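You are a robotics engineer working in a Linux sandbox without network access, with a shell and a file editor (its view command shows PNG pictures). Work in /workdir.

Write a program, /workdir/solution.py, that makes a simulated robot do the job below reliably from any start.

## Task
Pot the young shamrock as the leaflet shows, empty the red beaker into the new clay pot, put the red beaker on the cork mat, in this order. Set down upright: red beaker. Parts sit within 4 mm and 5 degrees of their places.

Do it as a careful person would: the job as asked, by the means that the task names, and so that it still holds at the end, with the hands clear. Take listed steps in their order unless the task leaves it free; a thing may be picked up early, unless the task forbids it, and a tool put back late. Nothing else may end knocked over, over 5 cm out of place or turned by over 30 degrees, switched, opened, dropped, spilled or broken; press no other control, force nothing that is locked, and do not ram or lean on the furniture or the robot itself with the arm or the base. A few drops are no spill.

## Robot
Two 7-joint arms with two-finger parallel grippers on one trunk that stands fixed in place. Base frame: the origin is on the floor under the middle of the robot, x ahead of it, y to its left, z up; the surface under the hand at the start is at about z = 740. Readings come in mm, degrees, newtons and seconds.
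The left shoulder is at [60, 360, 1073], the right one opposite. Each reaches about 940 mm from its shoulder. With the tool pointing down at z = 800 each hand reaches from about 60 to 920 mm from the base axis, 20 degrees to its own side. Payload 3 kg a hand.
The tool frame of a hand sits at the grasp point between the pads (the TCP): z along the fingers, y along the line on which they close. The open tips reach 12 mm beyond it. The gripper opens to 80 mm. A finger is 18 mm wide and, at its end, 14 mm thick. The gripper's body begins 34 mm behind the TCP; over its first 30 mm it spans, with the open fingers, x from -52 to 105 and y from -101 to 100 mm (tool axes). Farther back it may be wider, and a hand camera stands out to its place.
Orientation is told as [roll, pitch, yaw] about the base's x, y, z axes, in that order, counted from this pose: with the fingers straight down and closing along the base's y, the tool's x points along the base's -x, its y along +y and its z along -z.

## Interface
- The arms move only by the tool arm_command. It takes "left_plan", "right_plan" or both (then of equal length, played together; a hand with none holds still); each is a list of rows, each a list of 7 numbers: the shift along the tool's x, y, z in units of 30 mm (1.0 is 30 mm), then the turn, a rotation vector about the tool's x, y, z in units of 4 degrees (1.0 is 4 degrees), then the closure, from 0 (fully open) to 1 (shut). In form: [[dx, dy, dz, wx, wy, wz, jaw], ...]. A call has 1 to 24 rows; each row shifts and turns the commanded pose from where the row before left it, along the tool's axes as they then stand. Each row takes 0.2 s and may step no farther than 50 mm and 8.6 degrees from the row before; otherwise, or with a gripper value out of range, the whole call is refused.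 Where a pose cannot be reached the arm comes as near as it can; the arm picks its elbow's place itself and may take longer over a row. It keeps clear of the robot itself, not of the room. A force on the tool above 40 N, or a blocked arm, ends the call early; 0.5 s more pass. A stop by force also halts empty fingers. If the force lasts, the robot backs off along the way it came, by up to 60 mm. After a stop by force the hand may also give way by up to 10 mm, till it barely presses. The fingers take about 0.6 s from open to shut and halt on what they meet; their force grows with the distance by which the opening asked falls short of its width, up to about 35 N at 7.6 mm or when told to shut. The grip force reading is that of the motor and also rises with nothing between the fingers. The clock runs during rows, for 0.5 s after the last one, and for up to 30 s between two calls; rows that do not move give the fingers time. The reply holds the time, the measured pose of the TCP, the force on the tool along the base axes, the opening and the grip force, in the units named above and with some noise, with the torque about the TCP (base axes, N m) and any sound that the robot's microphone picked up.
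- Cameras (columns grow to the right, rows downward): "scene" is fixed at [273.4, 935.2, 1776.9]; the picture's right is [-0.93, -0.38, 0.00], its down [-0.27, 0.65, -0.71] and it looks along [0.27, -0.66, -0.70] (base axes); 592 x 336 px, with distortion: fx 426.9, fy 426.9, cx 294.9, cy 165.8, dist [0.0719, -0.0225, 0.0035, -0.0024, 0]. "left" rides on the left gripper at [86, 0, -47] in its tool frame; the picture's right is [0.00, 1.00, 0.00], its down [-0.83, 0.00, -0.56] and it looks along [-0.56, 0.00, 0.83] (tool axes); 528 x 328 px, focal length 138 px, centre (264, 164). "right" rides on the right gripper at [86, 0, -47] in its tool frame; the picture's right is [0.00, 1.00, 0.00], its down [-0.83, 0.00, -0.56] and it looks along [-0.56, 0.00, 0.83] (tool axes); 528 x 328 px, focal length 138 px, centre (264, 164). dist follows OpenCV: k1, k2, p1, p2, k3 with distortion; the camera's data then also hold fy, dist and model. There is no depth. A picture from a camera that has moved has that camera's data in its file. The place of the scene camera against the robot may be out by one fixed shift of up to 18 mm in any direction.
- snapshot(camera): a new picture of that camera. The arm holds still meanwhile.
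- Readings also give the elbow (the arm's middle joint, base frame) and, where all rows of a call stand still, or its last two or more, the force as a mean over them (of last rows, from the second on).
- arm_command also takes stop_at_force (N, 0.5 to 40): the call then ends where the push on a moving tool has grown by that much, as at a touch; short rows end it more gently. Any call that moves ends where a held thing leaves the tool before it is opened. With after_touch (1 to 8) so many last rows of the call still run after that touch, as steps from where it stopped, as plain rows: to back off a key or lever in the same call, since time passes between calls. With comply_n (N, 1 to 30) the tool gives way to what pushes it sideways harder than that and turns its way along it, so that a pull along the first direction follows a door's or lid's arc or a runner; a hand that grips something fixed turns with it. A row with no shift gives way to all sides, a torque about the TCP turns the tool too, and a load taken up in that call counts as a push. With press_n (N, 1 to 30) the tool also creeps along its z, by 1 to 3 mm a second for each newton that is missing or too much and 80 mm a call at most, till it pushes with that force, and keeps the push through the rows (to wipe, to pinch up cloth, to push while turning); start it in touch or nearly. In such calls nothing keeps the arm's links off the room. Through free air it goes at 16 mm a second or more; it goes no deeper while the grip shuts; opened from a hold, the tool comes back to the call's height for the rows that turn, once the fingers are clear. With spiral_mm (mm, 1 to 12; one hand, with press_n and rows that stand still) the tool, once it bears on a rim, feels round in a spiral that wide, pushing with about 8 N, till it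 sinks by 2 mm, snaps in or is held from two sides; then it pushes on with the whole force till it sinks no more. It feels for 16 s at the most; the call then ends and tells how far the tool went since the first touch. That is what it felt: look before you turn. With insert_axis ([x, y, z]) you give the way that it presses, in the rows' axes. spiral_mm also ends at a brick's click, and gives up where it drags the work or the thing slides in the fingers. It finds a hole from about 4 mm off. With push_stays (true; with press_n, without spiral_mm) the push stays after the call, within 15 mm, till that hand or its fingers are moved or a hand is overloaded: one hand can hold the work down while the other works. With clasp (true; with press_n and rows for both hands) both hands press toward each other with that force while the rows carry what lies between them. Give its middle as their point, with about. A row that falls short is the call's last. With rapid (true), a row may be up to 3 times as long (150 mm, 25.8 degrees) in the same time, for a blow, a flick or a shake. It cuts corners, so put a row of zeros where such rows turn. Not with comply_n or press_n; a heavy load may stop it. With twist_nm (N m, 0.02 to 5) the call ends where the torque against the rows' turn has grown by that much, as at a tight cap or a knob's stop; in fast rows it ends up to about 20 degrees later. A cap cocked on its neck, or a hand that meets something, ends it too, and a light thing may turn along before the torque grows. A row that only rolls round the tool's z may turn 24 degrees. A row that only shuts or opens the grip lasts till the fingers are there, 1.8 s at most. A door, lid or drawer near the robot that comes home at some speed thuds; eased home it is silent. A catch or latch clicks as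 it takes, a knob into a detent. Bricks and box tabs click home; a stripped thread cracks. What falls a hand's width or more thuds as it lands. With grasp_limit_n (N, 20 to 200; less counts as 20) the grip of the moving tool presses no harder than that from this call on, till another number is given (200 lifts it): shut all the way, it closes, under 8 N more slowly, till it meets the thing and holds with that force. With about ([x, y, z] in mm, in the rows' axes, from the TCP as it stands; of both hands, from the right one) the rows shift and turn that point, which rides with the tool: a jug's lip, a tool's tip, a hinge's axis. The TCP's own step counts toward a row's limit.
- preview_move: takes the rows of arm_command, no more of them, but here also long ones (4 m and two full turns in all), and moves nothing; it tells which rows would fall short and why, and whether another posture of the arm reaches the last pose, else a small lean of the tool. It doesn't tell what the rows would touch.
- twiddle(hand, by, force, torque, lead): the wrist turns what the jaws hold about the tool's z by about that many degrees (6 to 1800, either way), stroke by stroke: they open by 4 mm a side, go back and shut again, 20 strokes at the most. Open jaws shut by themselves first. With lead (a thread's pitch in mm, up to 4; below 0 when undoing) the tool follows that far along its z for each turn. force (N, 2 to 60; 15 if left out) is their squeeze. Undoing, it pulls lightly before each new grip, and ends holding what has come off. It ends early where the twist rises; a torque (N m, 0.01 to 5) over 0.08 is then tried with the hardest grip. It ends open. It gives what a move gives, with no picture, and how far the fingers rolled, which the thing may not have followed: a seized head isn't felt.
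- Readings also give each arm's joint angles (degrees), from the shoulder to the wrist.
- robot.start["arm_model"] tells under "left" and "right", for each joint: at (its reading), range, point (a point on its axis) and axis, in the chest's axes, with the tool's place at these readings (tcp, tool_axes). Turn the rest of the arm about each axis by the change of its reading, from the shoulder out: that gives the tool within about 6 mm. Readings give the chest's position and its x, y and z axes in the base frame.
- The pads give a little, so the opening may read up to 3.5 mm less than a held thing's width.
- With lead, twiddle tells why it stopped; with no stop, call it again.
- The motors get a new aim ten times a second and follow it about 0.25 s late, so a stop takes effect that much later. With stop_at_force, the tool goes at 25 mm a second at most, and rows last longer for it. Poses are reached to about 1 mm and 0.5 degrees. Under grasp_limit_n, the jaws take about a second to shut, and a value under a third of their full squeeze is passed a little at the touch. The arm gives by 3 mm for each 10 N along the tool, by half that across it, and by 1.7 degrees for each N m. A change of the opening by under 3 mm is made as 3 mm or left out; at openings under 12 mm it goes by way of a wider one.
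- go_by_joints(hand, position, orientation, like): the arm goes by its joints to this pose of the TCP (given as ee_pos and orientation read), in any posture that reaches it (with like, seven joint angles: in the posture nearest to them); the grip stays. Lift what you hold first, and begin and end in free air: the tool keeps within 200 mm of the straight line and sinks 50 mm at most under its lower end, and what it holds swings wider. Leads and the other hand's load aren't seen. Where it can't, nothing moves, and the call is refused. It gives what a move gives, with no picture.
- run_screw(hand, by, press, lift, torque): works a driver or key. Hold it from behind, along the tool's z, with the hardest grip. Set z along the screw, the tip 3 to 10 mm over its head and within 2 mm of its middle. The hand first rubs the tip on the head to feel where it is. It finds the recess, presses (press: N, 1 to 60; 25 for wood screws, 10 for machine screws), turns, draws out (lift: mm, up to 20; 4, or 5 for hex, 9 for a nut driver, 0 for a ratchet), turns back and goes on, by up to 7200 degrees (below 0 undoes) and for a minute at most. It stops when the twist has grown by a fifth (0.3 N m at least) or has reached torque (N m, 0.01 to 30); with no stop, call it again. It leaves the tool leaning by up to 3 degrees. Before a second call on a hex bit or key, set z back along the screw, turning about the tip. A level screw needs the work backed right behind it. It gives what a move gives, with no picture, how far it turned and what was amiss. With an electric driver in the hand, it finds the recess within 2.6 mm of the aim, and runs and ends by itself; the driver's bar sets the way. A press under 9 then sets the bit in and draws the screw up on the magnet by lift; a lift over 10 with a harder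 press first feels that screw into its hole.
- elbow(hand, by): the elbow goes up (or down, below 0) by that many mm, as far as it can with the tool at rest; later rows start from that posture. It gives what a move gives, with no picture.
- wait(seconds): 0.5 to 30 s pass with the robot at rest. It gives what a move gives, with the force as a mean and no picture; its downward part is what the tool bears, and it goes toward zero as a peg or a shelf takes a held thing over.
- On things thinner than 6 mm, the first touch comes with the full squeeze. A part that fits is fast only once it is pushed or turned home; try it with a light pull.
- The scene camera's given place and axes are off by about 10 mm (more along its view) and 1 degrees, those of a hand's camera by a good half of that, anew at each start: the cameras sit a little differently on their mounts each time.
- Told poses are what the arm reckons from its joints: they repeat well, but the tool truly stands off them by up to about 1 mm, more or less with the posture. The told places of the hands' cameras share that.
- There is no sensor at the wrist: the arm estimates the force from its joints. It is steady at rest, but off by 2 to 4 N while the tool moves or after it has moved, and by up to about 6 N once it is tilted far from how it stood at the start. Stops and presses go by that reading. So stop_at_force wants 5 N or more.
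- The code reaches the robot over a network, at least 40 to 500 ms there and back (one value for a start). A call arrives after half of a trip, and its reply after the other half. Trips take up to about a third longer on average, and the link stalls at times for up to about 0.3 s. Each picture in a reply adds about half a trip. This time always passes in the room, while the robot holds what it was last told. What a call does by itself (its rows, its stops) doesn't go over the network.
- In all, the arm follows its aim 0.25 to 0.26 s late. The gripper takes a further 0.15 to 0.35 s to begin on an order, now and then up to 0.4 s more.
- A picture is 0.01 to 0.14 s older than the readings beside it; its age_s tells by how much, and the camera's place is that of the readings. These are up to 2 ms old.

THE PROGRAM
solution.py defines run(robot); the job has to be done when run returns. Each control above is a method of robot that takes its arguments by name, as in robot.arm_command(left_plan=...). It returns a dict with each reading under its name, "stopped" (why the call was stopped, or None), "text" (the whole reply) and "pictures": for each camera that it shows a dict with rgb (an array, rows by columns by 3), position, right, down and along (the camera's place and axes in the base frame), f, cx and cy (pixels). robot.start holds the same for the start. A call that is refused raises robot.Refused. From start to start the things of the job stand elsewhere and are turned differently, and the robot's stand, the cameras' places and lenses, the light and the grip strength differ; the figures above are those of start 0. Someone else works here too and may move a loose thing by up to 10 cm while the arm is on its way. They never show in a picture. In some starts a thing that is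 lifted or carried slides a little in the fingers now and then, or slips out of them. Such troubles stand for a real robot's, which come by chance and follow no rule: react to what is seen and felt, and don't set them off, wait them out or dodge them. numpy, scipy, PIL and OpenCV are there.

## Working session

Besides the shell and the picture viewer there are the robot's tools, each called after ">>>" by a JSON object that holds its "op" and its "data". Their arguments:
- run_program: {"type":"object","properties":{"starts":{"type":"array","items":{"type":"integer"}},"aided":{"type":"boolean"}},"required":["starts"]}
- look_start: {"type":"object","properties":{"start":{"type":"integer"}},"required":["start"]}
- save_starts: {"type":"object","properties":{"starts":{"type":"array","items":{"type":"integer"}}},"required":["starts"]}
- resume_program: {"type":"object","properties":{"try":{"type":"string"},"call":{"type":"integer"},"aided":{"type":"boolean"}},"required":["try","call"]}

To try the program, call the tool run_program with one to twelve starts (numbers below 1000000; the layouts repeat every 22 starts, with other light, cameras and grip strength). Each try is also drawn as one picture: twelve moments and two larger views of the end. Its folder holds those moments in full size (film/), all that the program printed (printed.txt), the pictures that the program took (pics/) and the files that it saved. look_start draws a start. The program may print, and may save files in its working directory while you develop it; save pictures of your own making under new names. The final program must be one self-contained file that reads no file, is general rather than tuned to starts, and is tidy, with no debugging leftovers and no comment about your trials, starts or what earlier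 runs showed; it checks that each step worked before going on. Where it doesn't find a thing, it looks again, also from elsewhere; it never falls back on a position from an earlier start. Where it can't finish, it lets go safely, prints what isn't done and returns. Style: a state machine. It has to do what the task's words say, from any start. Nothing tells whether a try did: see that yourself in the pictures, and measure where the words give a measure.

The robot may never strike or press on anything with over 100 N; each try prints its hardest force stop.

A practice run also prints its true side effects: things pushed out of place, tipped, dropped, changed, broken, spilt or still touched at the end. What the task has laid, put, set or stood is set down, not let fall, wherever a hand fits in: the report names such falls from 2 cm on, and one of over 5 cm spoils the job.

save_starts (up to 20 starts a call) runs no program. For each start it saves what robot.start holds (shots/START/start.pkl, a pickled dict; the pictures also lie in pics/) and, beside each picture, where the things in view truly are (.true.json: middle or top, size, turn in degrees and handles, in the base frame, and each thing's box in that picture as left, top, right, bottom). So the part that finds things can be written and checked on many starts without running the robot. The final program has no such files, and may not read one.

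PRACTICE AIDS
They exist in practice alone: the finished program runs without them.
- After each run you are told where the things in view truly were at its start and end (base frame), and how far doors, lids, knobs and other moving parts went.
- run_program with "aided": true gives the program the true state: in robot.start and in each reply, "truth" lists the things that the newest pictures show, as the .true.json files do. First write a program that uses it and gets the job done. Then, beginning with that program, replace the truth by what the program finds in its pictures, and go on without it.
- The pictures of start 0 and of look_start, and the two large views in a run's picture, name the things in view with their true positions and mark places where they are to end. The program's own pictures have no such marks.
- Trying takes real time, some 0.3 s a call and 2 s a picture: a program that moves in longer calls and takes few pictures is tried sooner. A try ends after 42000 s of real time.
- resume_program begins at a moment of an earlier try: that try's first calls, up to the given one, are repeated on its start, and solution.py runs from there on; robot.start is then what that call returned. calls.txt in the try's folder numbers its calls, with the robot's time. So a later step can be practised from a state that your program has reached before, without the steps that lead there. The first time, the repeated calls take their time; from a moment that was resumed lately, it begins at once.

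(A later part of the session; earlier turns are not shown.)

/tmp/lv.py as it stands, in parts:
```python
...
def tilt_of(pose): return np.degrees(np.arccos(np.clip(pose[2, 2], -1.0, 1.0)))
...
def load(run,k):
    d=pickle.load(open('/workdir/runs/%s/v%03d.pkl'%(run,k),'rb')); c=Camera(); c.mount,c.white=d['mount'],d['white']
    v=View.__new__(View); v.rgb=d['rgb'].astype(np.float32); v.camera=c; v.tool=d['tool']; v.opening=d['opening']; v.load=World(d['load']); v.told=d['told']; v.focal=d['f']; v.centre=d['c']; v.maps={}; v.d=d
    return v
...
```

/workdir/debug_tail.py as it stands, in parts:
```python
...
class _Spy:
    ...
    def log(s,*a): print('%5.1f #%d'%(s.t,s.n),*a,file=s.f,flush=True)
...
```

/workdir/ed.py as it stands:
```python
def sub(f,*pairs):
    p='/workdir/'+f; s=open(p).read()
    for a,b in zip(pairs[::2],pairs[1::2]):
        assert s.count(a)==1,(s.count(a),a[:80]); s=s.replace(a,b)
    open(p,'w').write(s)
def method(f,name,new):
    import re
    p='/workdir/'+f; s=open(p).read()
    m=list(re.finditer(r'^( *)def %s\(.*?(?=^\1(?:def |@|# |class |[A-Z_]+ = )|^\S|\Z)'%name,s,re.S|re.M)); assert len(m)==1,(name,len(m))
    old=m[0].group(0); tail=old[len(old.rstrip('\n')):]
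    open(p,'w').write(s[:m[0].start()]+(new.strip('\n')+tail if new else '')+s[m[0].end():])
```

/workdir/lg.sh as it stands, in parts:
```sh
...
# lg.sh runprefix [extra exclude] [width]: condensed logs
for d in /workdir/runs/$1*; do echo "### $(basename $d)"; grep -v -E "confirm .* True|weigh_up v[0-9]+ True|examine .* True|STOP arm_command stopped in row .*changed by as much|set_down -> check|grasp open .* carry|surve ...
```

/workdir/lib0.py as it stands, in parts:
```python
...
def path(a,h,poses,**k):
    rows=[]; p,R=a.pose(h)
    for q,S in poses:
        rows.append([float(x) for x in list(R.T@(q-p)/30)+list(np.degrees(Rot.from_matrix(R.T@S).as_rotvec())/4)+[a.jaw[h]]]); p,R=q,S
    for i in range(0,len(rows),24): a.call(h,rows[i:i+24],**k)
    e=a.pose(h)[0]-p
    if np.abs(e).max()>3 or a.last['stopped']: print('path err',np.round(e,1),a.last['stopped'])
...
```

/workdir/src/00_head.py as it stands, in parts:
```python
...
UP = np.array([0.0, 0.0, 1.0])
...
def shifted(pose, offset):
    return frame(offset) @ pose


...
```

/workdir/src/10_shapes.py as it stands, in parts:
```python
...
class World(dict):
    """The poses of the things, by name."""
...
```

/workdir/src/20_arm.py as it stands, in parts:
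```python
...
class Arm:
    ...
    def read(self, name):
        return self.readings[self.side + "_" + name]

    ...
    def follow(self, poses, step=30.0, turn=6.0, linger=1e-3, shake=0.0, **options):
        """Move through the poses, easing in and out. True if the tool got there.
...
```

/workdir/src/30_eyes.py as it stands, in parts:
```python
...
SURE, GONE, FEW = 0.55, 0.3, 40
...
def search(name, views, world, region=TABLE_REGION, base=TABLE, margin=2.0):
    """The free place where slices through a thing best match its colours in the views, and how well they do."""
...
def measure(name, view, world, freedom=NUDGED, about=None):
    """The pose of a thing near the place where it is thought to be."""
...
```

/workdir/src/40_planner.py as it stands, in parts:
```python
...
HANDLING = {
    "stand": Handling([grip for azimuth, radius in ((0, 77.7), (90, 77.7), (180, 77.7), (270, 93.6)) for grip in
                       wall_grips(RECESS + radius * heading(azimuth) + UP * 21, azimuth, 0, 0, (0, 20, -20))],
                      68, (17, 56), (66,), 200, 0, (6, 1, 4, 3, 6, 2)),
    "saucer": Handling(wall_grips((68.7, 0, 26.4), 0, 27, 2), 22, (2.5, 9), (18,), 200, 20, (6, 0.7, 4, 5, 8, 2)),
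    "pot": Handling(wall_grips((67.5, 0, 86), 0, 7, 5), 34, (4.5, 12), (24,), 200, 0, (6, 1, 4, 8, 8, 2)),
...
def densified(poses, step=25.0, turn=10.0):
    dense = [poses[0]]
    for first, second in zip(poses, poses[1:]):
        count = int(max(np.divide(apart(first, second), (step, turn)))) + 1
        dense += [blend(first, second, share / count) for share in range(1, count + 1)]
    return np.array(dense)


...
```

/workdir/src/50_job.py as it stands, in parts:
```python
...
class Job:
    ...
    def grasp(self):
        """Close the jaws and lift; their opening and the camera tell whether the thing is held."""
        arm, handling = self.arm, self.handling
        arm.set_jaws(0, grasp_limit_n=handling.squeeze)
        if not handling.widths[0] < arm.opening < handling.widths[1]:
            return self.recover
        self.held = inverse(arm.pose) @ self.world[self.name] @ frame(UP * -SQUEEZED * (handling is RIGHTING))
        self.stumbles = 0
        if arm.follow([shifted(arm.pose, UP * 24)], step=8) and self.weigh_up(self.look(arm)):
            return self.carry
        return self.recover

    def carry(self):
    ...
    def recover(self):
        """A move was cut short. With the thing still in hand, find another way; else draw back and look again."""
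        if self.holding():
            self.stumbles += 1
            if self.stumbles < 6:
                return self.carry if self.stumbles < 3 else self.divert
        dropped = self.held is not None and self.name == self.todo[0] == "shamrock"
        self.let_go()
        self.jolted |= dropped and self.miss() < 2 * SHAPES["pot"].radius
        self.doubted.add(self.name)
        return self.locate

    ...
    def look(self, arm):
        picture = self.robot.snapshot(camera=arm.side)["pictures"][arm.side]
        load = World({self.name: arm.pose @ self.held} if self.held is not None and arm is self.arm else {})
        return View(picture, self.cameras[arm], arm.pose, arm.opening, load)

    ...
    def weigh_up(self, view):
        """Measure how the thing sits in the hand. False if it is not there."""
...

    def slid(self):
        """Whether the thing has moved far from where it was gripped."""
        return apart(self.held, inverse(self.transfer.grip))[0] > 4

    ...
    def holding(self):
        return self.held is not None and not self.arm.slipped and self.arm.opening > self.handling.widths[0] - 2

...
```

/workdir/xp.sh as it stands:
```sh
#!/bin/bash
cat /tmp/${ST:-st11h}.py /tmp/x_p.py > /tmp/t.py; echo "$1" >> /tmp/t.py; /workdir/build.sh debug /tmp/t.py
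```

```bash
cd /workdir; grep -n -E "== shamrock" runs/183_start2028/log.txt | head -3; awk '/== shamrock/{f=1} f' runs/183_start2028/log.txt | head -24 | cut -c1-230; echo; echo ---- all shamrock grasps; for f in runs/1[3-8]*_start*/log.txt; do awk -v F=$f '/== /{on=($0 ~ /: shamrock/ && $0 !~ /grip1[0-9][0-9]/)} on && /weigh_up/ {w=$0} on && /grasp open/ {print F, w, "|", $0}' $f; done | sed 's/runs\///; s/\/log.txt//' | awk '{$2="";$3="";print}' | cut -c1-200 | tail -90
```

```text
99:346.2 #178 choose == shamrock: shamrock right grip0 cost3  (0s cpu)
116:401.6 #213 choose == shamrock: shamrock left grip103 cost5 ASIDE [620. 260. 740.] (3s cpu)
133:442.5 #240 choose == shamrock: shamrock left grip103 cost5 ASIDE [620. 260. 740.] (3s cpu)
346.2 #178 choose == shamrock: shamrock right grip0 cost3  (0s cpu)
356.9 #183 confirm v56 shamrock True s0.96/53 e(0.7,1.1,0.0 y-0) 
358.8 #185 confirm v57 shamrock True s0.91/54 e(0.5,1.2,0.0 y-0) 
361.1 #187 confirm v58 shamrock True s0.95/62 e(0.4,1.3,0.0 y-0) 
363.5 #189 confirm v59 shamrock True s0.96/71 e(0.6,1.2,0.0 y-0) 
369.8 #193 weigh_up v60 True o35.3 priore(4.2,2.3,22.8 y-9) s0.49/71 e(-0.0,1.9,22.1 y-9 t1/0) 
369.8 #193 grasp open 35.3 -> carry intool [ 9.9 -4.9 22.3] 
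375.9 #195 weigh_up v61 False o25.6 priore(-26.9,15.9,15.8 y-4 t0/20) s0.49/71 e(24.0,-349.1,-80.9 y-42 t1/20) 
375.9 #195 carry -> recover 
377.7 #196    MOVED coir disc [690.0, 50.0, 777.0] [10. -5.  5.] yaw 1.0 tilt 16 arm_command tcp [-13.   2. 187.] -> [-13.   2. 187.]
377.7 #196    MOVED shamrock [717.0, 35.0, 866.0] [ -3.   2. -55.] yaw -345.0 tilt 66 arm_command tcp [-40.  17.  98.] -> [-40.  17.  98.]
389.5 #205 find v63 shamrock True 0.36 s0.46/26 e(-52.7,29.9,-4.7 y178 t0/66) 
392.9 #207 watch v64 doubted {'shamrock'} 
392.9 #207 examine v64 shamrock False 0.00 e(-50.3,30.3,-4.7 y108 t0/66) 
392.9 #207 find v64 shamrock False 0.21 s0.38/52 e(-227.1,229.5,-48.0 y178 t0/66) 
401.6 #213 inspect v67 INSPECT shamrock True s1.70/5594 e(-1.9,0.7,-6.3 y-124 t57/66) 
401.6 #213 seek v67 shamrock True e(-1.9,0.7,-6.3 y-124 t57/66) 
401.6 #213 choose == shamrock: shamrock left grip103 cost5 ASIDE [620. 260. 740.] (3s cpu)
413.8 #217 confirm v68 shamrock True s0.28/25 e(-1.7,0.6,-6.3 y-124 t57/66) 
415.9 #219 confirm v69 shamrock True s0.35/17 e(-1.8,0.6,-6.3 y-124 t57/66) 
418.0 #221 confirm v70 shamrock True s0.00/0 e(-1.9,0.7,-6.3 y-124 t57/66) 
420.2 #223 confirm v71 shamrock True s0.00/0 e(-1.9,0.7,-6.3 y-124 t57/66) 
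422.7 #224    STOP arm_command stopped in row 4 (left hand): the force on the tool changed by as much as was asked; the c
422.7 #224    MOVED pot [690.0, 50.0, 795.0] [7. 3. 0.] yaw 1.0 tilt 0 arm_command tcp [-15.   9.  79.] -> [-11.   8.  62.]

---- all shamrock grasps
144_start426   weigh_up v70 True o35.0 priore(-2.1,2.2,0.5 y8 t0/3) s0.81/75 e(-0.7,-0.5,0.3 y8 t0/3) | 446.5 #246 grasp open 35.0 -> carry intool [ 0.9 -3.6 1.7]
144_start448   weigh_up v56 True o39.7 priore(-0.3,0.3,-0.5 y6 t1/3) s0.90/68 e(0.3,0.3,-0.4 y6 t1/3) | 302.2 #179 grasp open 39.7 -> carry intool [ 1.9 -1.5 3.1]
144_start448   weigh_up v69 True o33.8 priore(0.3,4.4,0.5 y7 t0/4) s0.81/69 e(-0.4,1.3,0.2 y7 t0/4) | 376.8 #226 grasp open 33.8 -> carry intool [ 1.2 -4.7 1.2]
144_start448   weigh_up v76 True o36.9 priore(-1.8,1.6,-0.1 y5) s0.84/70 e(-0.5,0.6,-0.8 y5) | 410.4 #248 grasp open 36.9 -> carry intool [ 2.9 0.5 -0.3]
144_start470   #102 grasp open 33.8 -> recover intool [2.2 3.5 2.3]
144_start470   weigh_up v49 True o34.8 priore(-3.0,2.6,0.8 y8 t1/3) s0.78/72 e(-1.4,-0.5,0.3 y8 t1/3) | 300.9 #158 grasp open 34.8 -> carry intool [ 1.2 -4.3 1.7]
156_start1028   weigh_up v65 True o37.1 priore(2.1,2.2,-0.0 y6 t0/1) s0.93/76 e(0.7,0.1,-0.5 y6 t0/1) | 470.6 #210 grasp open 37.1 -> carry intool [ 3.6 -0.5 -0.2]
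156_start1044   weigh_up v58 True o35.0 priore(2.4,1.8,-0.5 y6 t0/3) s0.72/71 e(-0.4,0.4,-0.7 y6 t0/3) | 450.9 #208 grasp open 35.0 -> carry intool [ 2. -4.3 1.5]
156_start1049   weigh_up v64 True o34.8 priore(2.5,-1.9,-1.1 y6 t0/3) s0.84/73 e(-0.5,-0.5,-1.1 y6 t0/3) | 418.4 #204 grasp open 34.8 -> carry intool [ 1.9 -3. 1.1]
156_start1050   weigh_up v65 True o34.7 priore(0.8,4.9,-1.6 y10 t0/3) s0.91/88 e(0.7,1.5,-1.4 y10 t0/3) | 465.8 #216 grasp open 34.7 -> carry intool [ 3.6 -4. 0.6]
156_start1051   weigh_up v39 True o34.4 priore(-1.8,-2.7,0.2 y0 t0/1) s0.95/73 e(-0.6,-0.1,0.1 y0 t0/1) | 251.1 #130 grasp open 34.4 -> carry intool [0.6 3.3 2.7]
156_start382   weigh_up v35 True o39.7 priore(-0.2,0.1,-0.9 y8 t0/2) s0.90/77 e(-0.1,-0.2,-0.7 y8 t1/2) | 206.7 #105 grasp open 39.7 -> carry intool [ 0.9 -0.6 1.9]
156_start382   weigh_up v49 True o34.8 priore(-2.0,1.6,0.5 y8 t0/2) s0.87/77 e(-0.3,-0.8,0.3 y8 t0/2) | 303.1 #157 grasp open 34.8 -> carry intool [ 1. -3.6 1.9]
156_start382   weigh_up v56 True o37.4 priore(-0.2,1.6,0.1 y3) s0.83/77 e(0.4,-0.1,-0.6 y3) | 337.3 #178 grasp open 37.4 -> carry intool [ 1.3 0.9 -0.2]
156_start382   weigh_up v63 True o37.4 priore(-1.4,1.9,0.1 y3) s0.81/78 e(0.3,0.2,-0.8 y3) | 372.0 #202 grasp open 37.4 -> carry intool [1.8 1.2 0.1]
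162_start1051   weigh_up v4 True o34.4 priore(-1.1,-2.0,0.1 y-0 t0/1) s0.97/73 e(-0.4,0.2,0.0 y-0 t0/1) | 250.8 #12 grasp open 34.4 -> carry intool [1.8 2.9 2.3]
162_start1051   weigh_up v27 True o34.9 priore(-3.6,0.5,0.7 y9 t0/3) s0.93/84 e(-1.0,-0.6,0.4 y9 t0/3) | 382.3 #96 grasp open 34.9 -> carry intool [ 0.8 -4.4 1.4]
162_start1051   weigh_up v44 True o34.4 priore(-2.2,1.2,-0.1 y-1 t0/1) s1.00/67 e(-0.1,0.3,-0.4 y-1 t0/1) | 478.9 #153 grasp open 34.4 -> carry intool [0.5 2.5 2.5]
166_start1044   weigh_up v5 True o35.0 priore(-1.3,0.2,-0.5 y3 t0/1) s0.93/72 e(-1.2,0.3,-0.3 y3 t0/1) | 450.7 #15 grasp open 35.0 -> carry intool [-1.3 0.2 -0.2]
167_start1044   weigh_up v5 True o34.8 priore(3.8,1.8,0.6 y9 t0/3) s0.70/71 e(-0.6,-0.0,-0.2 y9 t1/3) | 450.6 #15 grasp open 34.8 -> carry intool [ 3.1 -3. 1.3]
167_start1044   weigh_up v16 True o32.0 priore(-1.8,-0.1,-1.3 y-2 t0/3) s0.83/71 e(-0.3,-0.0,-0.7 y-2 t1/3) | 505.1 #48 grasp open 32.0 -> carry intool [-2.6 0.8 -0.8]
168_start1044   weigh_up v5 True o35.0 priore(2.4,0.2,-0.6 y8 t0/2) s0.85/71 e(-0.3,-0.2,-1.0 y8 t0/2) | 450.8 #15 grasp open 35.0 -> carry intool [ 3. -2.8 1.5]
168_start1044   weigh_up v13 True o35.0 priore(0.6,-1.1,-0.7 y1 t0/1) s0.92/71 e(-0.3,-0.0,-1.0 y1 t0/1) | 495.7 #42 grasp open 35.0 -> carry intool [ 0.3 0.7 -1.1]
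168_start1044   weigh_up v31 True o34.5 priore(-0.9,-1.2,-0.4 y1 t0/1) s0.94/71 e(-1.2,-0.5,-0.6 y1 t0/1) | 603.7 #104 grasp open 34.5 -> carry intool [-1.2 1.9 -0.7]
168_start1044   weigh_up v50 True o33.0 priore(0.3,0.9,-1.3 y-2 t0/2) s0.86/72 e(0.4,0.3,-1.2 y-2 t0/2) | 721.1 #171 grasp open 33.0 -> carry intool [-1. -1. -0.8]
168_start1044   weigh_up v76 True o38.0 priore(-0.5,-0.8,-0.2 y-1) s0.95/63 e(0.0,-0.5,-0.1 y-1) | 860.4 #252 grasp open 38.0 -> carry intool [-0.9 0.1 0.4]
168_start1044   weigh_up v106 True o29.5 priore(2.0,4.5,-1.9 y-6 t0/4) s0.92/74 e(0.2,1.3,-0.2 y-6 t1/4) | 1031.5 #345 grasp open 29.5 -> carry intool [-5.2 1.1 0.9]
170_start1049   weigh_up v5 True o34.8 priore(3.2,-0.4,0.1 y7 t0/3) s0.95/73 e(-0.6,-0.2,0.2 y7 t0/3) | 418.6 #15 grasp open 34.8 -> carry intool [ 1.4 -3.3 1.8]
170_start1049   weigh_up v7 True o34.8 priore(-1.3,-0.4,0.2 y7 t0/3) s0.77/73 e(-1.2,-0.0,0.1 y7 t1/3) | 469.4 #48 grasp open 44.8 -> recover intool [-9.7 -1.6 3.8]
170_start1049   weigh_up v7 True o34.8 priore(-1.3,-0.4,0.2 y7 t0/3) s0.77/73 e(-1.2,-0.0,0.1 y7 t1/3) | 503.8 #70 grasp open 41.4 -> recover intool [-9.1 -4.4 6.7]
170_start1049   weigh_up v29 True o38.9 priore(-15.3,3.8,1.2 y141 t0/15) s0.12/73 e(-15.8,4.4,1.6 y141 t0/15) | 533.3 #91 grasp open 38.9 -> carry intool [ 7.3 -13.5 1.1]
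170_start1049   weigh_up v39 True o30.3 priore(2.2,0.7,-1.0 y-2 t0/6) s0.69/74 e(0.5,-0.1,-0.7 y-2 t0/6) | 579.1 #123 grasp open 30.3 -> carry intool [ 0.3 -3.3 1.1]
170_start1049   weigh_up v47 True o37.4 priore(-0.4,-1.6,0.3 y3 t0/2) s0.87/78 e(-0.6,0.3,-0.4 y3 t0/2) | 628.5 #155 grasp open 37.4 -> carry intool [1. 0. 0.3]
170_start1049   weigh_up v56 True o37.4 priore(-0.9,-1.5,0.1 y3 t0/2) s0.77/79 e(-0.8,0.2,-0.1 y3 t0/2) | 684.9 #192 grasp open 37.4 -> carry intool [ 1.6 0.9 -0. ]
170_start1049   weigh_up v65 True o34.0 priore(1.8,2.7,-0.5 y7 t1/4) s0.47/73 e(-0.6,1.7,-0.3 y7 t0/4) | 730.6 #224 grasp open 34.0 -> carry intool [-1.1 -3.3 1.5]
171_start1049   weigh_up v5 True o32.6 priore(3.7,-0.7,-0.6 y3 t0/5) s0.76/74 e(-0.5,-0.8,-0.4 y3 t0/5) | 418.5 #15 grasp open 32.6 -> carry intool [ 0.5 -4.7 1. ]
171_start1049   weigh_up v14 True o37.4 priore(0.1,-2.7,-0.8 y2) s0.77/73 e(-0.3,-0.9,-1.2 y2) | 469.8 #48 grasp open 37.4 -> carry intool [ 2.2 1.6 -1.3]
171_start1049   weigh_up v21 True o37.4 priore(1.9,-1.9,0.5 y3) s0.79/73 e(-0.0,-0.2,0.0 y3 t1/0) | 501.8 #72 grasp open 37.4 -> carry intool [ 2.4 -0.1 0.1]
171_start1049   weigh_up v28 True o37.0 priore(0.5,-1.8,0.7 y5 t0/1) s0.81/75 e(-0.7,-0.6,0.4 y5 t1/1) | 529.5 #93 grasp open 37.0 -> carry intool [2.4 0.5 1. ]
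171_start1049   weigh_up v35 True o35.1 priore(0.6,-0.8,-0.6 y1 t0/1) s0.77/75 e(-0.8,-0.1,-0.6 y1 t0/1) | 557.5 #114 grasp open 35.1 -> carry intool [ 0.7 0.5 -0.8]
171_start1049   weigh_up v42 True o34.0 priore(1.0,-0.0,0.1 y-1 t0/2) s0.89/73 e(-0.2,0.2,-0.0 y-1 t0/2) | 599.1 #138 grasp open 34.0 -> carry intool [ 0.6 -1.3 0.1]
171_start1049   weigh_up v51 True o34.8 priore(0.3,-0.8,-0.3 y-0 t0/1) s0.90/73 e(-0.3,-0.0,-0.2 y-0 t0/1) | 648.3 #168 grasp open 34.8 -> carry intool [ 0.6 -0.9 0.2]
171_start1049   weigh_up v59 True o34.8 priore(2.8,0.8,0.9 y6 t0/3) s0.80/75 e(-0.8,-0.1,0.5 y6 t1/3) | 679.1 #191 grasp open 34.8 -> carry intool [ 2.1 -3.4 1.4]
171_start1049   weigh_up v66 True o34.8 priore(2.7,-0.1,-0.0 y7 t1/3) s0.82/74 e(-0.3,-0.9,0.0 y7 t0/3) | 710.4 #212 grasp open 34.8 -> carry intool [ 2.1 -3.3 1.3]
171_start1049   weigh_up v87 True o35.5 priore(0.1,0.8,-0.2 y3 t0/1) s1.00/74 e(-0.0,-0.0,-0.2 y3 t0/1) | 826.2 #279 grasp open 35.5 -> carry intool [-0.8 0.4 -0.3]
171_start1049   weigh_up v95 True o34.8 priore(-0.3,-4.6,1.5 y8 t0/3) s0.86/74 e(1.0,-1.1,1.4 y8 t0/3) | 866.4 #305 grasp open 34.8 -> carry intool [ 0.4 -4.5 2.5]
171_start1049   weigh_up v110 True o34.8 priore(-2.8,-3.0,0.5 y8 t1/3) s0.84/74 e(0.1,-0.7,-0.2 y8 t1/3) | 972.4 #366 grasp open 34.8 -> carry intool [ 1.8 -3.8 1.7]
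172_start1028   weigh_up v5 True o34.9 priore(2.1,3.4,-1.0 y10 t0/2) s0.88/75 e(1.1,0.6,-1.5 y10 t0/2) | 470.4 #17 grasp open 34.9 -> carry intool [ 3.4 -2.7 1.1]
172_start1028   weigh_up v15 True o34.2 priore(0.5,2.8,-0.6 y-1 t0/3) s0.99/71 e(-0.6,1.0,-0.4 y-1 t0/3) | 534.2 #50 grasp open 34.2 -> carry intool [0.2 4.5 2.9]
172_start1028   weigh_up v58 True o36.7 priore(2.0,0.7,0.3 y5) s0.91/75 e(0.3,0.7,-0.1 y5) | 814.6 #200 grasp open 36.7 -> carry intool [ 2.5 0.5 -0.6]
172_start1028   weigh_up v68 True o33.8 priore(-0.2,4.1,-0.3 y1 t0/3) s0.89/72 e(-1.1,0.8,-0.6 y1 t0/3) | 877.8 #233 grasp open 33.8 -> carry intool [2.8 4.8 2.6]
172_start1028   weigh_up v95 True o36.0 priore(2.2,-3.3,0.3 y7) s0.76/72 e(0.8,-1.7,-0.6 y7) | 1052.8 #329 grasp open 36.0 -> carry intool [3.7 0.1 1.3]
172_start1028   weigh_up v128 True o34.6 priore(-4.8,-0.9,0.9 y8 t0/3) s0.90/72 e(-1.6,0.7,0.5 y8 t0/3) | 1297.8 #456 grasp open 34.6 -> carry intool [ 3.8 -3.7 2.3]
172_start1028   weigh_up v136 True o34.6 priore(-2.5,2.8,1.4 y6 t0/4) s0.68/72 e(-0.5,0.3,1.0 y6 t0/4) | 1342.7 #482 grasp open 34.6 -> carry intool [ 2.4 -4. 1.9]
172_start1028   weigh_up v143 True o34.6 priore(-2.9,2.5,0.3 y10 t0/2) s0.69/71 e(-0.8,0.9,0.6 y10 t0/2) | 1383.5 #506 grasp open 34.6 -> carry intool [ 1.8 -2.8 3. ]
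173_start2007   weigh_up v109 True o32.5 priore(0.2,0.1,-0.8 y-2 t0/3) s0.81/78 e(0.9,0.8,-0.8 y-2 t0/3) | 951.9 #377 grasp open 32.5 -> carry intool [-0.1 -0.1 -0.2]
173_start2007   weigh_up v116 True o33.0 priore(0.2,-0.8,-0.1 y-1 t0/3) s0.81/77 e(0.3,-0.3,-0.1 y-1 t0/3) | 998.9 #401 grasp open 33.0 -> carry intool [0.3 0.1 0.2]
173_start2007   weigh_up v123 True o32.2 priore(-0.3,-0.2,-0.6 y-2 t0/3) s0.85/78 e(0.5,-0.4,-0.2 y-2 t1/3) | 1042.8 #425 grasp open 32.2 -> carry intool [-0. 0.3 0. ]
173_start2011   weigh_up v42 True o34.8 priore(-3.6,1.4,0.1 y8 t0/3) s0.90/71 e(-1.1,0.4,-0.2 y8 t0/3) | 282.8 #135 grasp open 34.8 -> carry intool [ 2.1 -4.4 1.4]
173_start2011   weigh_up v49 True o37.2 priore(-1.9,1.1,0.2 y3) s0.76/71 e(-1.2,0.2,-0.3 y3) | 325.5 #159 grasp open 37.2 -> carry intool [2.6 0.4 0. ]
173_start2011   weigh_up v56 True o37.4 priore(-2.4,1.6,-0.4 y3) s0.82/71 e(-1.6,0.3,-1.2 y3) | 367.6 #183 grasp open 37.4 -> carry intool [ 2.6 -0.1 -1.2]
173_start2018   weigh_up v78 True o35.0 priore(1.2,3.7,-0.1 y10 t0/2) s0.87/78 e(-0.1,0.1,-0.9 y10 t1/2) | 555.4 #256 grasp open 35.0 -> carry intool [ 1.5 -3.6 0.8]
173_start2020   weigh_up v67 True o35.7 priore(-0.1,0.8,-0.0 y2 t0/1) s0.94/70 e(0.4,0.0,0.0 y2 t0/1) | 460.9 #233 grasp open 35.7 -> carry intool [0.1 0.9 0.1]
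173_start2023   weigh_up v56 True o34.8 priore(-3.6,-0.3,-0.6 y9 t0/3) s0.99/74 e(-0.0,0.5,-0.5 y9 t1/3) | 419.1 #204 grasp open 34.8 -> carry intool [ 1. -3.5 1.2]
178_start1051   weigh_up v4 True o34.6 priore(-2.0,-3.0,0.2 y-1) s0.97/73 e(-1.0,-0.0,0.1 y-1 t1/0) | 252.4 #12 grasp open 34.6 -> carry intool [0.6 2.9 2.9]
178_start1051   weigh_up v14 True o34.9 priore(-4.7,2.2,1.0 y10 t0/2) s0.80/74 e(-0.5,0.1,-0.1 y10 t1/2) | 306.0 #46 grasp open 34.9 -> carry intool [ 3.3 -3. 1.5]
178_start1051   weigh_up v47 True o34.8 priore(-2.3,-2.6,-0.1 y7 t1/3) s0.93/68 e(0.2,0.1,-0.4 y7 t0/3) | 495.4 #159 grasp open 34.8 -> carry intool [ 0.5 -3.5 2.3]
180_start1051   weigh_up v4 True o34.4 priore(-1.9,-3.7,-0.1 y0 t0/1) s0.93/73 e(-0.5,-0.7,-0.1 y0 t0/1) | 250.8 #12 grasp open 34.4 -> carry intool [1.1 3.8 2.1]
180_start1051   weigh_up v25 True o37.5 priore(-2.4,-1.3,0.4 y4) s1.00/70 e(-0.4,-0.1,-0.2 y4) | 371.5 #87 grasp open 37.5 -> carry intool [ 3.2 -0.2 0.2]
180_start1051   weigh_up v78 True o34.4 priore(3.3,-0.6,-0.5 y6 t0/3) s0.81/69 e(0.1,-0.3,-0.7 y6 t0/3) | 678.2 #260 grasp open 34.4 -> carry intool [ 1. -3.7 1.2]
180_start1051   weigh_up v154 True o37.0 priore(-1.8,-2.4,0.5 y4) s0.99/70 e(-0.5,-0.6,-0.1 y4) | 1166.4 #535 grasp open 37.0 -> carry intool [3.6 0.1 0.4]
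181_start1044   weigh_up v5 True o35.5 priore(-0.8,-1.7,-0.1 y2 t0/1) s0.92/71 e(-1.3,-0.3,-0.3 y2 t0/1) | 450.8 #15 grasp open 35.5 -> carry intool [-0.2 1.6 -0.4]
181_start1044   weigh_up v14 True o35.0 priore(-1.3,-0.8,-0.6 y2 t0/1) s0.81/72 e(-1.3,-0.3,-0.5 y2 t0/1) | 495.3 #45 grasp open 35.0 -> carry intool [-0.6 0.5 -0.2]
181_start1044   weigh_up v22 True o34.8 priore(1.6,0.8,-0.0 y8 t0/3) s0.79/70 e(-0.6,-0.3,-0.2 y8 t0/3) | 535.5 #71 grasp open 34.8 -> carry intool [ 1.5 -3.4 2.3]
181_start1044   weigh_up v42 True o35.2 priore(0.9,1.1,-0.7 y2 t0/2) s0.90/72 e(-0.5,0.5,-0.7 y2 t0/2) | 641.5 #136 grasp open 35.2 -> carry intool [-0.3 -1.2 -0.1]
181_start1044   weigh_up v52 True o33.8 priore(-1.1,-2.5,-0.6 y-1 t0/1) s0.82/72 e(-0.5,-0.6,-0.7 y-1 t0/1) | 692.0 #166 grasp open 33.8 -> carry intool [ 0.6 1.6 -1.4]
181_start1044   weigh_up v59 True o29.5 priore(-2.5,1.8,-2.6 y-5 t0/4) s0.77/70 e(-0.2,0.3,-1.5 y-5 t1/4) | 733.3 #190 grasp open 29.5 -> carry intool [-3. -0.5 0.7]
181_start1044   weigh_up v138 True o35.8 priore(1.0,-1.6,-0.1 y2) s0.87/71 e(-0.3,-0.8,-0.5 y2) | 1330.2 #489 grasp open 35.8 -> carry intool [ 1.2 1.2 -0.6]
182_start1028   weigh_up v5 True o34.6 priore(1.2,5.4,-0.5 y10 t0/2) s0.88/74 e(0.4,0.8,-1.0 y10 t1/2) | 470.0 #17 grasp open 34.6 -> carry intool [ 3.2 -3.9 0.8]
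182_start1028   weigh_up v88 True o33.8 priore(3.2,1.9,-0.7 y0 t0/3) s0.97/72 e(0.3,0.8,-0.9 y0 t0/3) | 1084.7 #306 grasp open 33.8 -> carry intool [1.9 5. 2.8]
183_start1066   weigh_up v62 True o34.8 priore(2.0,1.5,0.1 y7 t0/3) s0.86/78 e(0.6,0.3,0.0 y7 t0/3) | 418.1 #221 grasp open 34.8 -> carry intool [ 1.2 -4.1 2.3]
183_start1066   weigh_up v69 True o37.4 priore(0.7,-3.1,0.1 y3 t0/1) s0.61/79 e(0.7,-0.4,-0.2 y3 t0/1) | 464.3 #248 grasp open 37.4 -> carry intool [ 2.4 2.1 -0.5]
183_start2024   weigh_up v70 True o34.8 priore(-3.0,-3.7,0.1 y-2) s0.97/78 e(-0.9,-1.0,-0.2 y-2 t1/0) | 532.9 #259 grasp open 34.8 -> carry intool [2. 3. 2.3]
183_start2025   weigh_up v45 True o34.3 priore(-0.2,-1.7,-0.4 y-1 t0/1) s0.97/69 e(0.2,0.0,-0.5 y-1 t0/1) | 335.1 #157 grasp open 34.3 -> carry intool [1.5 2.1 2.5]
183_start2026   weigh_up v48 True o34.2 priore(-1.0,-3.9,0.1 y-0 t0/1) s0.96/71 e(0.3,-0.2,0.3 y-0 t1/1) | 346.9 #165 grasp open 34.2 -> carry intool [1.7 2.9 3. ]
183_start2027   weigh_up v46 True o34.4 priore(0.5,3.9,-0.3 y-1 t0/2) s1.00/72 e(-0.7,1.1,-0.2 y-1 t0/2) | 297.2 #154 grasp open 34.4 -> carry intool [0.4 4.3 3.1]
183_start2027   weigh_up v47 True o33.8 priore(0.3,-1.2,-0.4 y2 t0/4) s0.89/71 e(-0.2,0.5,0.2 y2 t0/4) | 342.5 #180 grasp open 21.7 -> recover intool [19.3 -3.5 14.3]
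183_start2027   weigh_up v60 True o37.0 priore(-0.2,-1.7,-0.8 y4 t0/1) s0.70/74 e(0.1,0.2,-0.9 y4 t0/1) | 379.5 #207 grasp open 37.0 -> carry intool [ 0.9 1.8 -0.6]
183_start2027   weigh_up v69 True o35.0 priore(3.1,-2.1,0.7 y8 t0/3) s0.86/74 e(0.8,0.6,-0.4 y8 t0/3) | 426.3 #238 grasp open 35.0 -> carry intool [ 2.7 -3.5 1.5]
183_start2028   weigh_up v60 True o35.3 priore(4.2,2.3,22.8 y-9) s0.49/71 e(-0.0,1.9,22.1 y-9 t1/0) | 369.8 #193 grasp open 35.3 -> carry intool [ 9.9 -4.9 22.3]
```

```bash
cd /workdir; cat /tmp/lv.py | head -60; sed -n 1,40p src/30_eyes.py; grep -n "def settled" -B2 -A22 src/10_shapes.py
```

```text
import sys,pickle,glob,re
sys.path.insert(0,'/workdir')
exec(''.join(open(f).read() for f in sorted(glob.glob('/workdir/src/*.py'))))
TUFT=dict(fir=17,sec=91,thi=165,fou=235,fif=306)
def tilt_of(pose): return np.degrees(np.arccos(np.clip(pose[2, 2], -1.0, 1.0)))
def true_pose(L):
    U=[t for t in L if 'tuft' in t['name']]; c=[t for t in L if t['name']=='young shamrock']
    if len(U)<2: return None
    A=[heading(TUFT[t['name'][:3]]+90) for t in U]; R=Rotation.align_vectors([t['axis'] for t in U],A)[0].as_matrix()
    foot=np.array(c[0]['centre'])-R@UP*23 if c else np.mean([t['pivot']-R@(8.5*heading(TUFT[t['name'][:3]])+UP*48) for t in U],axis=0)
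    return frame(foot,R)
def load(run,k):
    d=pickle.load(open('/workdir/runs/%s/v%03d.pkl'%(run,k),'rb')); c=Camera(); c.mount,c.white=d['mount'],d['white']
    v=View.__new__(View); v.rgb=d['rgb'].astype(np.float32); v.camera=c; v.tool=d['tool']; v.opening=d['opening']; v.load=World(d['load']); v.told=d['told']; v.focal=d['f']; v.centre=d['c']; v.maps={}; v.d=d
    return v
def inspections(pat):
    for f in sorted(glob.glob('/workdir/runs/%s/log.txt'%pat)):
        for l in open(f):
            m=re.search(r'inspect v(\d+) INSPECT shamrock',l)
            if m: yield f.split('/')[-2],int(m[1])
def cmp(P,T):
    a=apply(P,UP[None]*104)[0]-apply(T,UP[None]*104)[0]
    return 'top(%5.1f %5.1f %5.1f) axis%3.0f tilt %2.0f/%2.0f'%(*(a@T[:3,:3]),np.degrees(np.arccos(min(1,P[:3,2]@T[:3,2]))),tilt_of(P),tilt_of(T))
# ------------------------------------------------------------------------------------------------------ vision

# Spans of hue, saturation and brightness, all from logarithms of the colour against that of the table top.
ANY = (-999.0, 999.0)
COLOURS = {
    "stand": ((20, 42), (0.17, 0.45), (-2.2, -0.35)),
    "wood": ((10, 55), (0.07, 0.6), ANY),
    "saucer": ((174, 200), (0.17, 9.0), ANY),
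    "glaze": ((150, 215), (0.06, 9.0), ANY),
    "pot": ((21, 37), (0.38, 9.0), ANY),
    "lit clay": ((15, 42), (0.22, 9.0), (-0.45, 9.0)),
    "drainage disc": ((28, 80), (0.027, 0.13), (-1.3, 9.0)),
    "pale": (ANY, (-1.0, 0.25), (-1.3, 9.0)),
    "coir disc": ((39, 52), (0.42, 0.85), ANY),
    "shamrock": (ANY, (-1.0, 0.25), (-9.0, -0.7)),
    "black": (ANY, ANY, (-9.0, -2.2)),
    "leaves": ((108, 150), (0.2, 9.0), ANY),
    "label": ((71, 92), (0.45, 9.0), ANY),
    "block": ((38, 57), (0.18, 0.46), (-2.0, -0.38)),
    "beaker": ((0, 19), (0.36, 9.0), ANY),
    "mat": ((50, 63), (0.29, 0.5), (-0.8, 0.3)),
    "leaflet": (ANY, (-1.0, 0.3), (-0.3, 9.0)),
}

# What tells the inside of an outline from the outside, where that is not just the thing's colour against white.
TONES = {"stand": {"wood": 1}, "saucer": {"glaze": 1}, "pot": {"pot": 1, "lit clay": 1, "leaflet": -0.5},
         "drainage disc": {"drainage disc": 0.5, "pale": 0.5},
         "shamrock": {"shamrock": 1, "black": 1, "leaves": 1, "leaflet": -0.5}}

# How each thing is searched for: the colour and height of slices through it, and the turns to try.
SEARCHES = {
    "saucer": ([("saucer", 25)], [0]),
    "pot": ([("pot", 10), ("pot", 45), ("pot", 84)], [0]),
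    "beaker": ([("beaker", 10), ("beaker", 70), ("beaker", 135)], [0]),
    "stand": ([("stand", 20)], range(0, 180, 5)),
    "mat": ([("mat", 5)], range(0, 90, 5)),
    "shamrock": ([("shamrock", 8), ("leaves", 80), ("leaves", 100)], [0]),
    "label": ([("label", 22), ("label", 40)], range(-180, 0, 8)),
    "leaflet": ([("leaflet", 130), ("leaflet", 180), ("leaflet", 230)], range(-114, -65, 3)),
    "coir disc": ([("coir disc", 12)], [0]),
130-                               for k in range(0, len(poses) + 1, 200)])
131-
132:    def settled(self, name, pose):
133-        """Where a thing comes to stand if it sinks straight down from a pose."""
134-        heights = np.append(np.arange(pose[2, 3] + 3, TABLE, -0.5), TABLE)
135-        sunk = np.array([upright(*place_of(pose)[:2], z, yaw_of(pose)) for z in heights])
136-        foot = SHAPES[name].skin[SHAPES[name].skin[:, 2] < 1] / 2
137-        blocked = self.without(name).clearance(sunk, foot, table=False) < 0
138-        return sunk[np.append(blocked[1:], True).argmax()]
139-
140-
```

```bash
cd /workdir; cat > /tmp/sag.py <<'EOF'
exec(open('/tmp/lv.py').read())
import os
cases=[]
for f in sorted(glob.glob('/workdir/runs/1[3-8]*_start*/log.txt')):
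    on=False
    for l in open(f):
        if '== ' in l: on=': shamrock' in l and not re.search(r'grip1\d\d',l)
        m=re.search(r'weigh_up v(\d+) (\w+) o([\d.]+) priore\(([-\d.]+),([-\d.]+),([-\d.]+).*? s([\d.]+)/',l)
        if on and m: cases.append((f.split('/')[-2],int(m[1]),float(m[3]),float(m[6]),float(m[7]),m[2]))
print(len(cases))
sel=[c for c in cases if abs(c[3])>4 or c[4]<0.62]
print(len(sel))
for run,k,o,dz,s,ok in sel:
    if not os.path.exists('/workdir/runs/%s/v%03d.pkl'%(run,k)): print(run,k,o,dz,s,ok,'no file'); continue
    v=load(run,k)
    if 'shamrock' not in v.load: continue
    P=v.load['shamrock']; out=[]
    for sag in (0,8,16,24):
        Q=shifted(P,UP*-sag)
        r=measure('shamrock',v,World({'shamrock':Q}),(4,4,1,3,3,0),Q)
        out.append('%.2f/%d(%.0f)'%(r.support,r.count,(P-r.pose)[2,3]))
    print(run,k,'o',o,'dz',dz,'s',s,ok,*out)
EOF
python3 /tmp/sag.py 2>&1 | tail -70; grep -n "SURE\b" src/30_eyes.py | head -3
```

```text
326
21
133_start334 76 o 29.4 dz 2.6 s 0.34 True 0.34/68(0) 0.18/67(8) 0.12/64(16) 0.10/61(24)
133_start334 77 o 29.4 dz 3.0 s 0.26 True 0.26/69(-0) 0.16/67(8) 0.02/65(16) 0.03/61(24)
133_start334 78 o 29.4 dz 3.6 s 0.17 True 0.17/69(0) 0.11/66(8) 0.05/64(16) 0.03/61(24)
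133_start334 79 o 29.4 dz 3.5 s 0.19 True 0.19/69(0) 0.15/66(8) 0.03/63(16) 0.02/62(24)
133_start334 80 o 29.4 dz 3.6 s 0.19 True 0.19/68(-0) 0.15/66(8) 0.03/64(16) 0.02/61(24)
133_start334 81 o 29.4 dz 2.9 s 0.18 True 0.18/68(0) 0.08/65(8) 0.05/65(16) 0.02/61(24)
133_start334 82 o 29.4 dz 2.8 s 0.14 True 0.14/69(0) 0.12/66(8) 0.08/64(16) 0.03/61(24)
133_start338 49 o 30.5 dz 4.2 s 0.74 True 0.74/73(2) 0.73/70(8) 0.51/67(15) 0.39/64(24)
133_start350 66 o 34.9 dz 0.7 s 0.55 True 0.55/73(1) 0.49/68(8) 0.38/66(16) 0.22/64(24)
134_start327 60 o 35.3 dz 20.8 s 0.24 True 0.24/71(1) 0.34/68(8) 0.56/66(18) 0.81/64(25)
143_start338 34 o 31.3 dz 0.1 s 0.61 True 0.61/74(-2) 0.44/71(8) 0.37/68(15) 0.26/66(24)
170_start1049 29 o 38.9 dz 1.2 s 0.12 True 0.12/73(-0) 0.09/69(8) 0.15/67(17) 0.34/64(24)
170_start1049 30 o 38.9 dz 0.9 s 0.08 True 0.08/74(2) 0.04/70(8) 0.06/68(16) 0.02/65(24)
170_start1049 31 o 38.9 dz 0.2 s 0.03 True 0.03/73(-0) 0.08/71(9) 0.04/68(16) 0.02/64(24)
170_start1049 65 o 34.0 dz -0.5 s 0.47 True 0.47/73(-0) 0.37/71(8) 0.31/68(15) 0.23/65(24)
170_start1049 66 o 34.0 dz -0.3 s 0.6 True 0.60/73(-1) 0.47/70(6) 0.16/68(16) 0.11/65(24)
173_start2007 117 o 29.1 dz 0.9 s 0.47 True 0.47/78(1) 0.69/74(8) 0.66/71(15) 0.39/69(23)
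183_start1066 63 o 29.6 dz 3.5 s 0.33 True 0.33/78(0) 0.28/76(8) 0.11/71(16) 0.10/70(24)
183_start1066 69 o 37.4 dz 0.1 s 0.61 True 0.61/79(0) 0.59/76(7) 0.45/73(16) 0.48/69(24)
183_start2028 60 o 35.3 dz 22.8 s 0.49 True 0.49/71(1) 0.68/69(9) 0.73/66(17) 0.89/63(24)
183_start2028 61 o 25.6 dz 15.8 s 0.49 False 0.11/71(0) 0.10/68(8) 0.05/65(16) 0.02/63(24)
70:SURE, GONE, FEW = 0.55, 0.3, 40
```

```bash
cd /workdir; cat > /tmp/sag2.py <<'EOF'
exec(open('/tmp/lv.py').read())
import os
res=[]
for f in sorted(glob.glob('/workdir/runs/1[3-8]*_start*/log.txt')):
    on=False; w=None
    for l in open(f):
        if '== ' in l: on=': shamrock' in l and not re.search(r'grip1\d\d',l); w=None
        m=re.search(r'weigh_up v(\d+) (\w+) o([\d.]+) priore\(([-\d.]+),([-\d.]+),([-\d.]+)',l)
        if on and m: w=m
        if on and w and 'grasp open' in l and '-> carry' in l:
            run,k=f.split('/')[-2],int(w[1])
            if not os.path.exists('/workdir/runs/%s/v%03d.pkl'%(run,k)): continue
            v=load(run,k); Wd=v.d['world']
            s=[measure('shamrock',v,World({'shamrock':Q}),(4,4,1,3,3,0),Q).support for Q in (v.load['shamrock'],Wd['shamrock'])]
            res.append((s[1]-s[0],s[0],s[1],run,k,float(w[6]),Wd['shamrock'][2,3],tilt_of(Wd['shamrock'])))
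print(len(res))
for r in sorted(res,reverse=True)[:14]: print('%.2f held %.2f stood %.2f %s v%d dz %.1f z%.0f tilt %.0f'%r)
EOF
python3 /tmp/sag2.py; awk '/== shamrock/{f=1} f' runs/134_start327/log.txt | head -16 | cut -c1-200
```

```text
157
0.57 held 0.24 stood 0.81 134_start327 v60 dz 20.8 z740 tilt 0
0.35 held 0.49 stood 0.84 183_start2028 v60 dz 22.8 z740 tilt 0
0.18 held 0.12 stood 0.31 170_start1049 v29 dz 1.2 z784 tilt 0
-0.09 held 0.76 stood 0.66 143_start1028 v71 dz -0.4 z740 tilt 0
-0.12 held 0.70 stood 0.59 167_start1044 v5 dz 0.6 z740 tilt 0
-0.13 held 0.61 stood 0.48 183_start1066 v69 dz 0.1 z784 tilt 0
-0.18 held 0.92 stood 0.74 144_start404 v45 dz -0.4 z740 tilt 0
-0.18 held 0.65 stood 0.47 132_start1004 v96 dz -0.2 z784 tilt 0
-0.19 held 0.76 stood 0.57 172_start1028 v95 dz 0.3 z740 tilt 0
-0.20 held 0.79 stood 0.59 181_start1044 v22 dz -0.0 z740 tilt 0
-0.20 held 0.77 stood 0.57 181_start1044 v59 dz -2.6 z740 tilt 0
-0.20 held 0.80 stood 0.60 178_start1051 v14 dz 1.0 z740 tilt 0
-0.20 held 0.80 stood 0.60 143_start372 v52 dz -0.2 z740 tilt 0
-0.20 held 0.72 stood 0.52 156_start1044 v58 dz -0.5 z740 tilt 0
277.2 #140 choose == shamrock: beaker right grip0 cost2 ASIDE [ 720. -200.  740.] (0s cpu)
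287.7 #144 confirm v46 beaker True s0.79/123 e(0.1,0.7,-0.2) 
290.1 #146 confirm v47 beaker True s0.73/146 e(0.0,0.2,-0.2) 
292.4 #148 confirm v48 beaker True s0.84/176 e(-0.1,0.1,-0.2) 
294.8 #150 confirm v49 beaker True s0.90/207 e(-0.5,0.1,-0.2) 
297.1 #152 confirm v50 beaker True s0.90/241 e(-0.1,0.1,-0.2) 
299.4 #154 confirm v51 beaker True s0.88/250 e(-0.2,0.2,-0.2) 
301.6 #156 confirm v52 beaker True s0.85/250 e(-0.0,0.1,-0.2) 
303.7 #158 confirm v53 beaker True s0.88/186 e(0.1,0.4,-0.2) 
309.1 #162 weigh_up v54 True o53.2 priore(1.6,0.5,-0.4) s1.00/21 e(1.6,0.5,-0.4) 
309.1 #162 grasp open 53.2 -> carry intool [ 0.4 -0.2 -0.1] 
310.8 #164 weigh_up v55 True o53.2 priore(1.8,0.0,0.0) s1.00/21 e(1.8,0.0,0.0) 
323.6 #172 REL beak g0 o53.2 t0 -1.0 -1.7 0.1 > -0.5 -0.9 0.1
323.6 #172 set_down -> check goal z740 TRUEMISS (-89.1,171.1) z740 tilt0 
332.5 #177 examine v56 beaker True s0.83/90 e(-0.4,0.6,-0.1) 
332.5 #177 choose == shamrock: shamrock right grip2 cost5  (0s cpu)
```

```bash
cd /workdir; python3 - <<'EOF'
import sys
sys.path.insert(0,'/workdir')
from ed import *
sub('src/50_job.py','''        if arm.follow([shifted(arm.pose, UP * 24)], step=8) and self.weigh_up(self.look(arm)):
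            return self.carry
        return self.recover
''','''        if not arm.follow([shifted(arm.pose, UP * 24)], step=8):
            return self.recover
        view = self.look(arm)
        arm.slipped |= handling is HANDLING["shamrock"] and self.left_standing(view)
        return self.carry if self.weigh_up(view) else self.recover
''')
sub('src/50_job.py','''    def slid(self):
''','''    def left_standing(self, view):
        """Whether the jaws have slid up to the tips of the leaves instead of lifting the shamrock."""
        lifted, stood = (measure(self.name, view, World({self.name: pose}), self.handling.play, pose).support
                         for pose in (view.load[self.name], self.world[self.name]))
        return stood > max(lifted + 0.1, SURE)

    def slid(self):
''')
sub('src/50_job.py','''            if self.holding():
                way = densified(''','''            if not arm.slipped and arm.opening > 1:
                way = densified(''')
EOF
./build.sh debug; cat /tmp/xp.sh; cat build.sh
```

```text
2081 solution.py
#!/bin/bash
cd /workdir; L=$(grep -n -m1 "== shamrock" runs/$1/log.txt); n=${L%%:*}; V=$(head -$n runs/$1/log.txt | grep -o " v[0-9]* " | tail -1 | tr -dc 0-9); echo "$L"
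(python3 mkresume.py $1 $V shamrock; echo "SEED=1;LIMIT=500;HIGH=(25,70);OFF=(10,24);QUICK=1;$2"; cat /tmp/x_p.py) > /tmp/tail.py; ./build.sh debug /tmp/tail.py
#!/bin/bash
# build.sh [debug [extra tail]]
cd /workdir; cat src/*.py > solution.py
[ -n "$1" ] && cat debug_tail.py >> solution.py
[ -n "$2" ] && cat "$2" >> solution.py
python3 -m py_compile solution.py && wc -l solution.py
```

```bash
cd /workdir; cat mkresume.py; cat /tmp/x_p.py
```

```text
# mkresume.py run view first_todo -> prints tail that restores the job's state
import sys,pickle,glob,lib0
run,i,first=sys.argv[1],int(sys.argv[2]),sys.argv[3]; cams={}
for k in range(1,i+1):
    d=pickle.load(open('/workdir/runs/%s/v%03d.pkl'%(run,k),'rb')); cams[d['side']]=(d['mount'],d['white'])
    if k==11: g=d['world']
for k in range(i+1,200):
    if all(c[1] is not None for c in cams.values()): break
    e=pickle.load(open('/workdir/runs/%s/v%03d.pkl'%(run,k),'rb'))
    if cams[e['side']][1] is None: cams[e['side']]=(e['mount'],e['white'])
st=dict(cams={k:(m.tolist(),w.tolist()) for k,(m,w) in cams.items()},world={k:p.tolist() for k,p in d['world'].items()},g={k:p.tolist() for k,p in g.items()},side=d['side'],truth=d['truth'])
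print('STATE=%r\nFIRST=%r\nMODEL=%r'%(st,first,lib0.MODEL))
print('''
_J=Job.__init__
def _init(self,robot):
    robot.start.setdefault('arm_model',MODEL); robot.start.setdefault('chest position',[0,0,1072.9]); robot.start.setdefault('chest axes',np.eye(3).tolist())
    _J(self,robot); robot.T.update(STATE['truth'])
    if 'left_ee_pos' not in self.readings: self.readings.update(robot.wait(seconds=.5))
    for a in self.arms:
        self.cameras[a].mount,self.cameras[a].white=map(np.array,STATE['cams'][a.side])
        if a.side==STATE['side']: self.arm=a
    self.world=World({k:np.array(p) for k,p in STATE['world'].items()}); self.todo=self.todo[self.todo.index(FIRST):]
    self.ground=cv2.convexHull(np.vstack([apply(np.array(p),SHAPES[n].skin)[:,:2] for n,p in STATE['g'].items()]).astype(np.float32))
    self.survey=lambda:self.choose
Job.__init__=_init
''')
import random as _rd
TUFT=dict(fir=17,sec=91,thi=165,fou=235,fif=306); K='shamrock'
def true_pose(L):
    U=[t for t in L if 'tuft' in t['name']]; c=[t for t in L if t['name']=='young shamrock']
    if len(U)<2: return None
    A=[heading(TUFT[t['name'][:3]]+90) for t in U]; R=Rotation.align_vectors([t['axis'] for t in U],A)[0].as_matrix()
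    foot=np.array(c[0]['centre'])-R@UP*23 if c else np.mean([t['pivot']-R@(8.5*heading(TUFT[t['name'][:3]])+UP*48) for t in U],axis=0)
    return frame(foot,R)
def HOOK(job,S):
    rng=_rd.Random(SEED+int(job.world['stand'][0,3])); sd=job.set_down
    def set_down():
        arm=job.arm
        if job.name!=K or job.asides is not None or _time.time()-T0_>LIMIT: return sd()
        g=job.delivery.goal[0]; h=rng.uniform(*HIGH); r=rng.uniform(*OFF); az=rng.uniform(0,360)
        arm.follow([shifted(g,UP*h+r*heading(az))@inverse(job.held)],step=6)
        w=1-(arm.opening+14)/80; arm.command([[0.]*6+[w]]*5); arm.slipped=True; job.tries.clear(); job.alarms.clear()
        S.wait(seconds=1.5); S.log('SLIP h%.0f r%.0f'%(h,r),S.miss(K)); return job.recover
    set_down.__name__='set_down'; job.set_down=set_down
    ex=job.examine
    def examine(name,*b):
        r=ex(name,*b); T=true_pose(S.raw)
        if name==K and T is not None and toppled(K,job.world):
            D=inverse(T)@job.world[K]; S.log('LEAN',bool(r),'top',np.round(apply(D,UP[None]*104)[0]-UP*104,1),'axis %.0f yaw %.0f tilt %.0f'%(tilt_of(D),yaw_of(D),tilt_of(T)))
        return r
    job.examine=examine
    jd=job.judge
    def judge():
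        if QUICK and job.jolted and POTTED<job.miss()<np.inf and all(max(abs(float(x)) for x in S.miss(k).split('(')[1].split(')')[0].split(','))<QUICK for k in ('pot','coir disc')): job.jolted=False
        return jd()
    job.judge=judge
    ch=job.choose
    def choose():
        if job.todo[0]=='label' and _time.time()-T0_>LIMIT: job.todo=[]; return None
        if job.todo[0]=='label':
            job.todo.insert(0,K); g=free_placings(job.arms,K,job.world.moved(K,HOME),job.ground); job.transfer=plan_transfer(job.arms,K,g,job.world)
            job.arm,job.name,job.asides,job.handling=job.transfer.arm,K,g,HANDLING[K]; return job.approach
        return ch()
    choose.__name__='choose'; job.choose=choose; HOME=job.world.get(K)
AFTER=False; T0_=_time.time()
```

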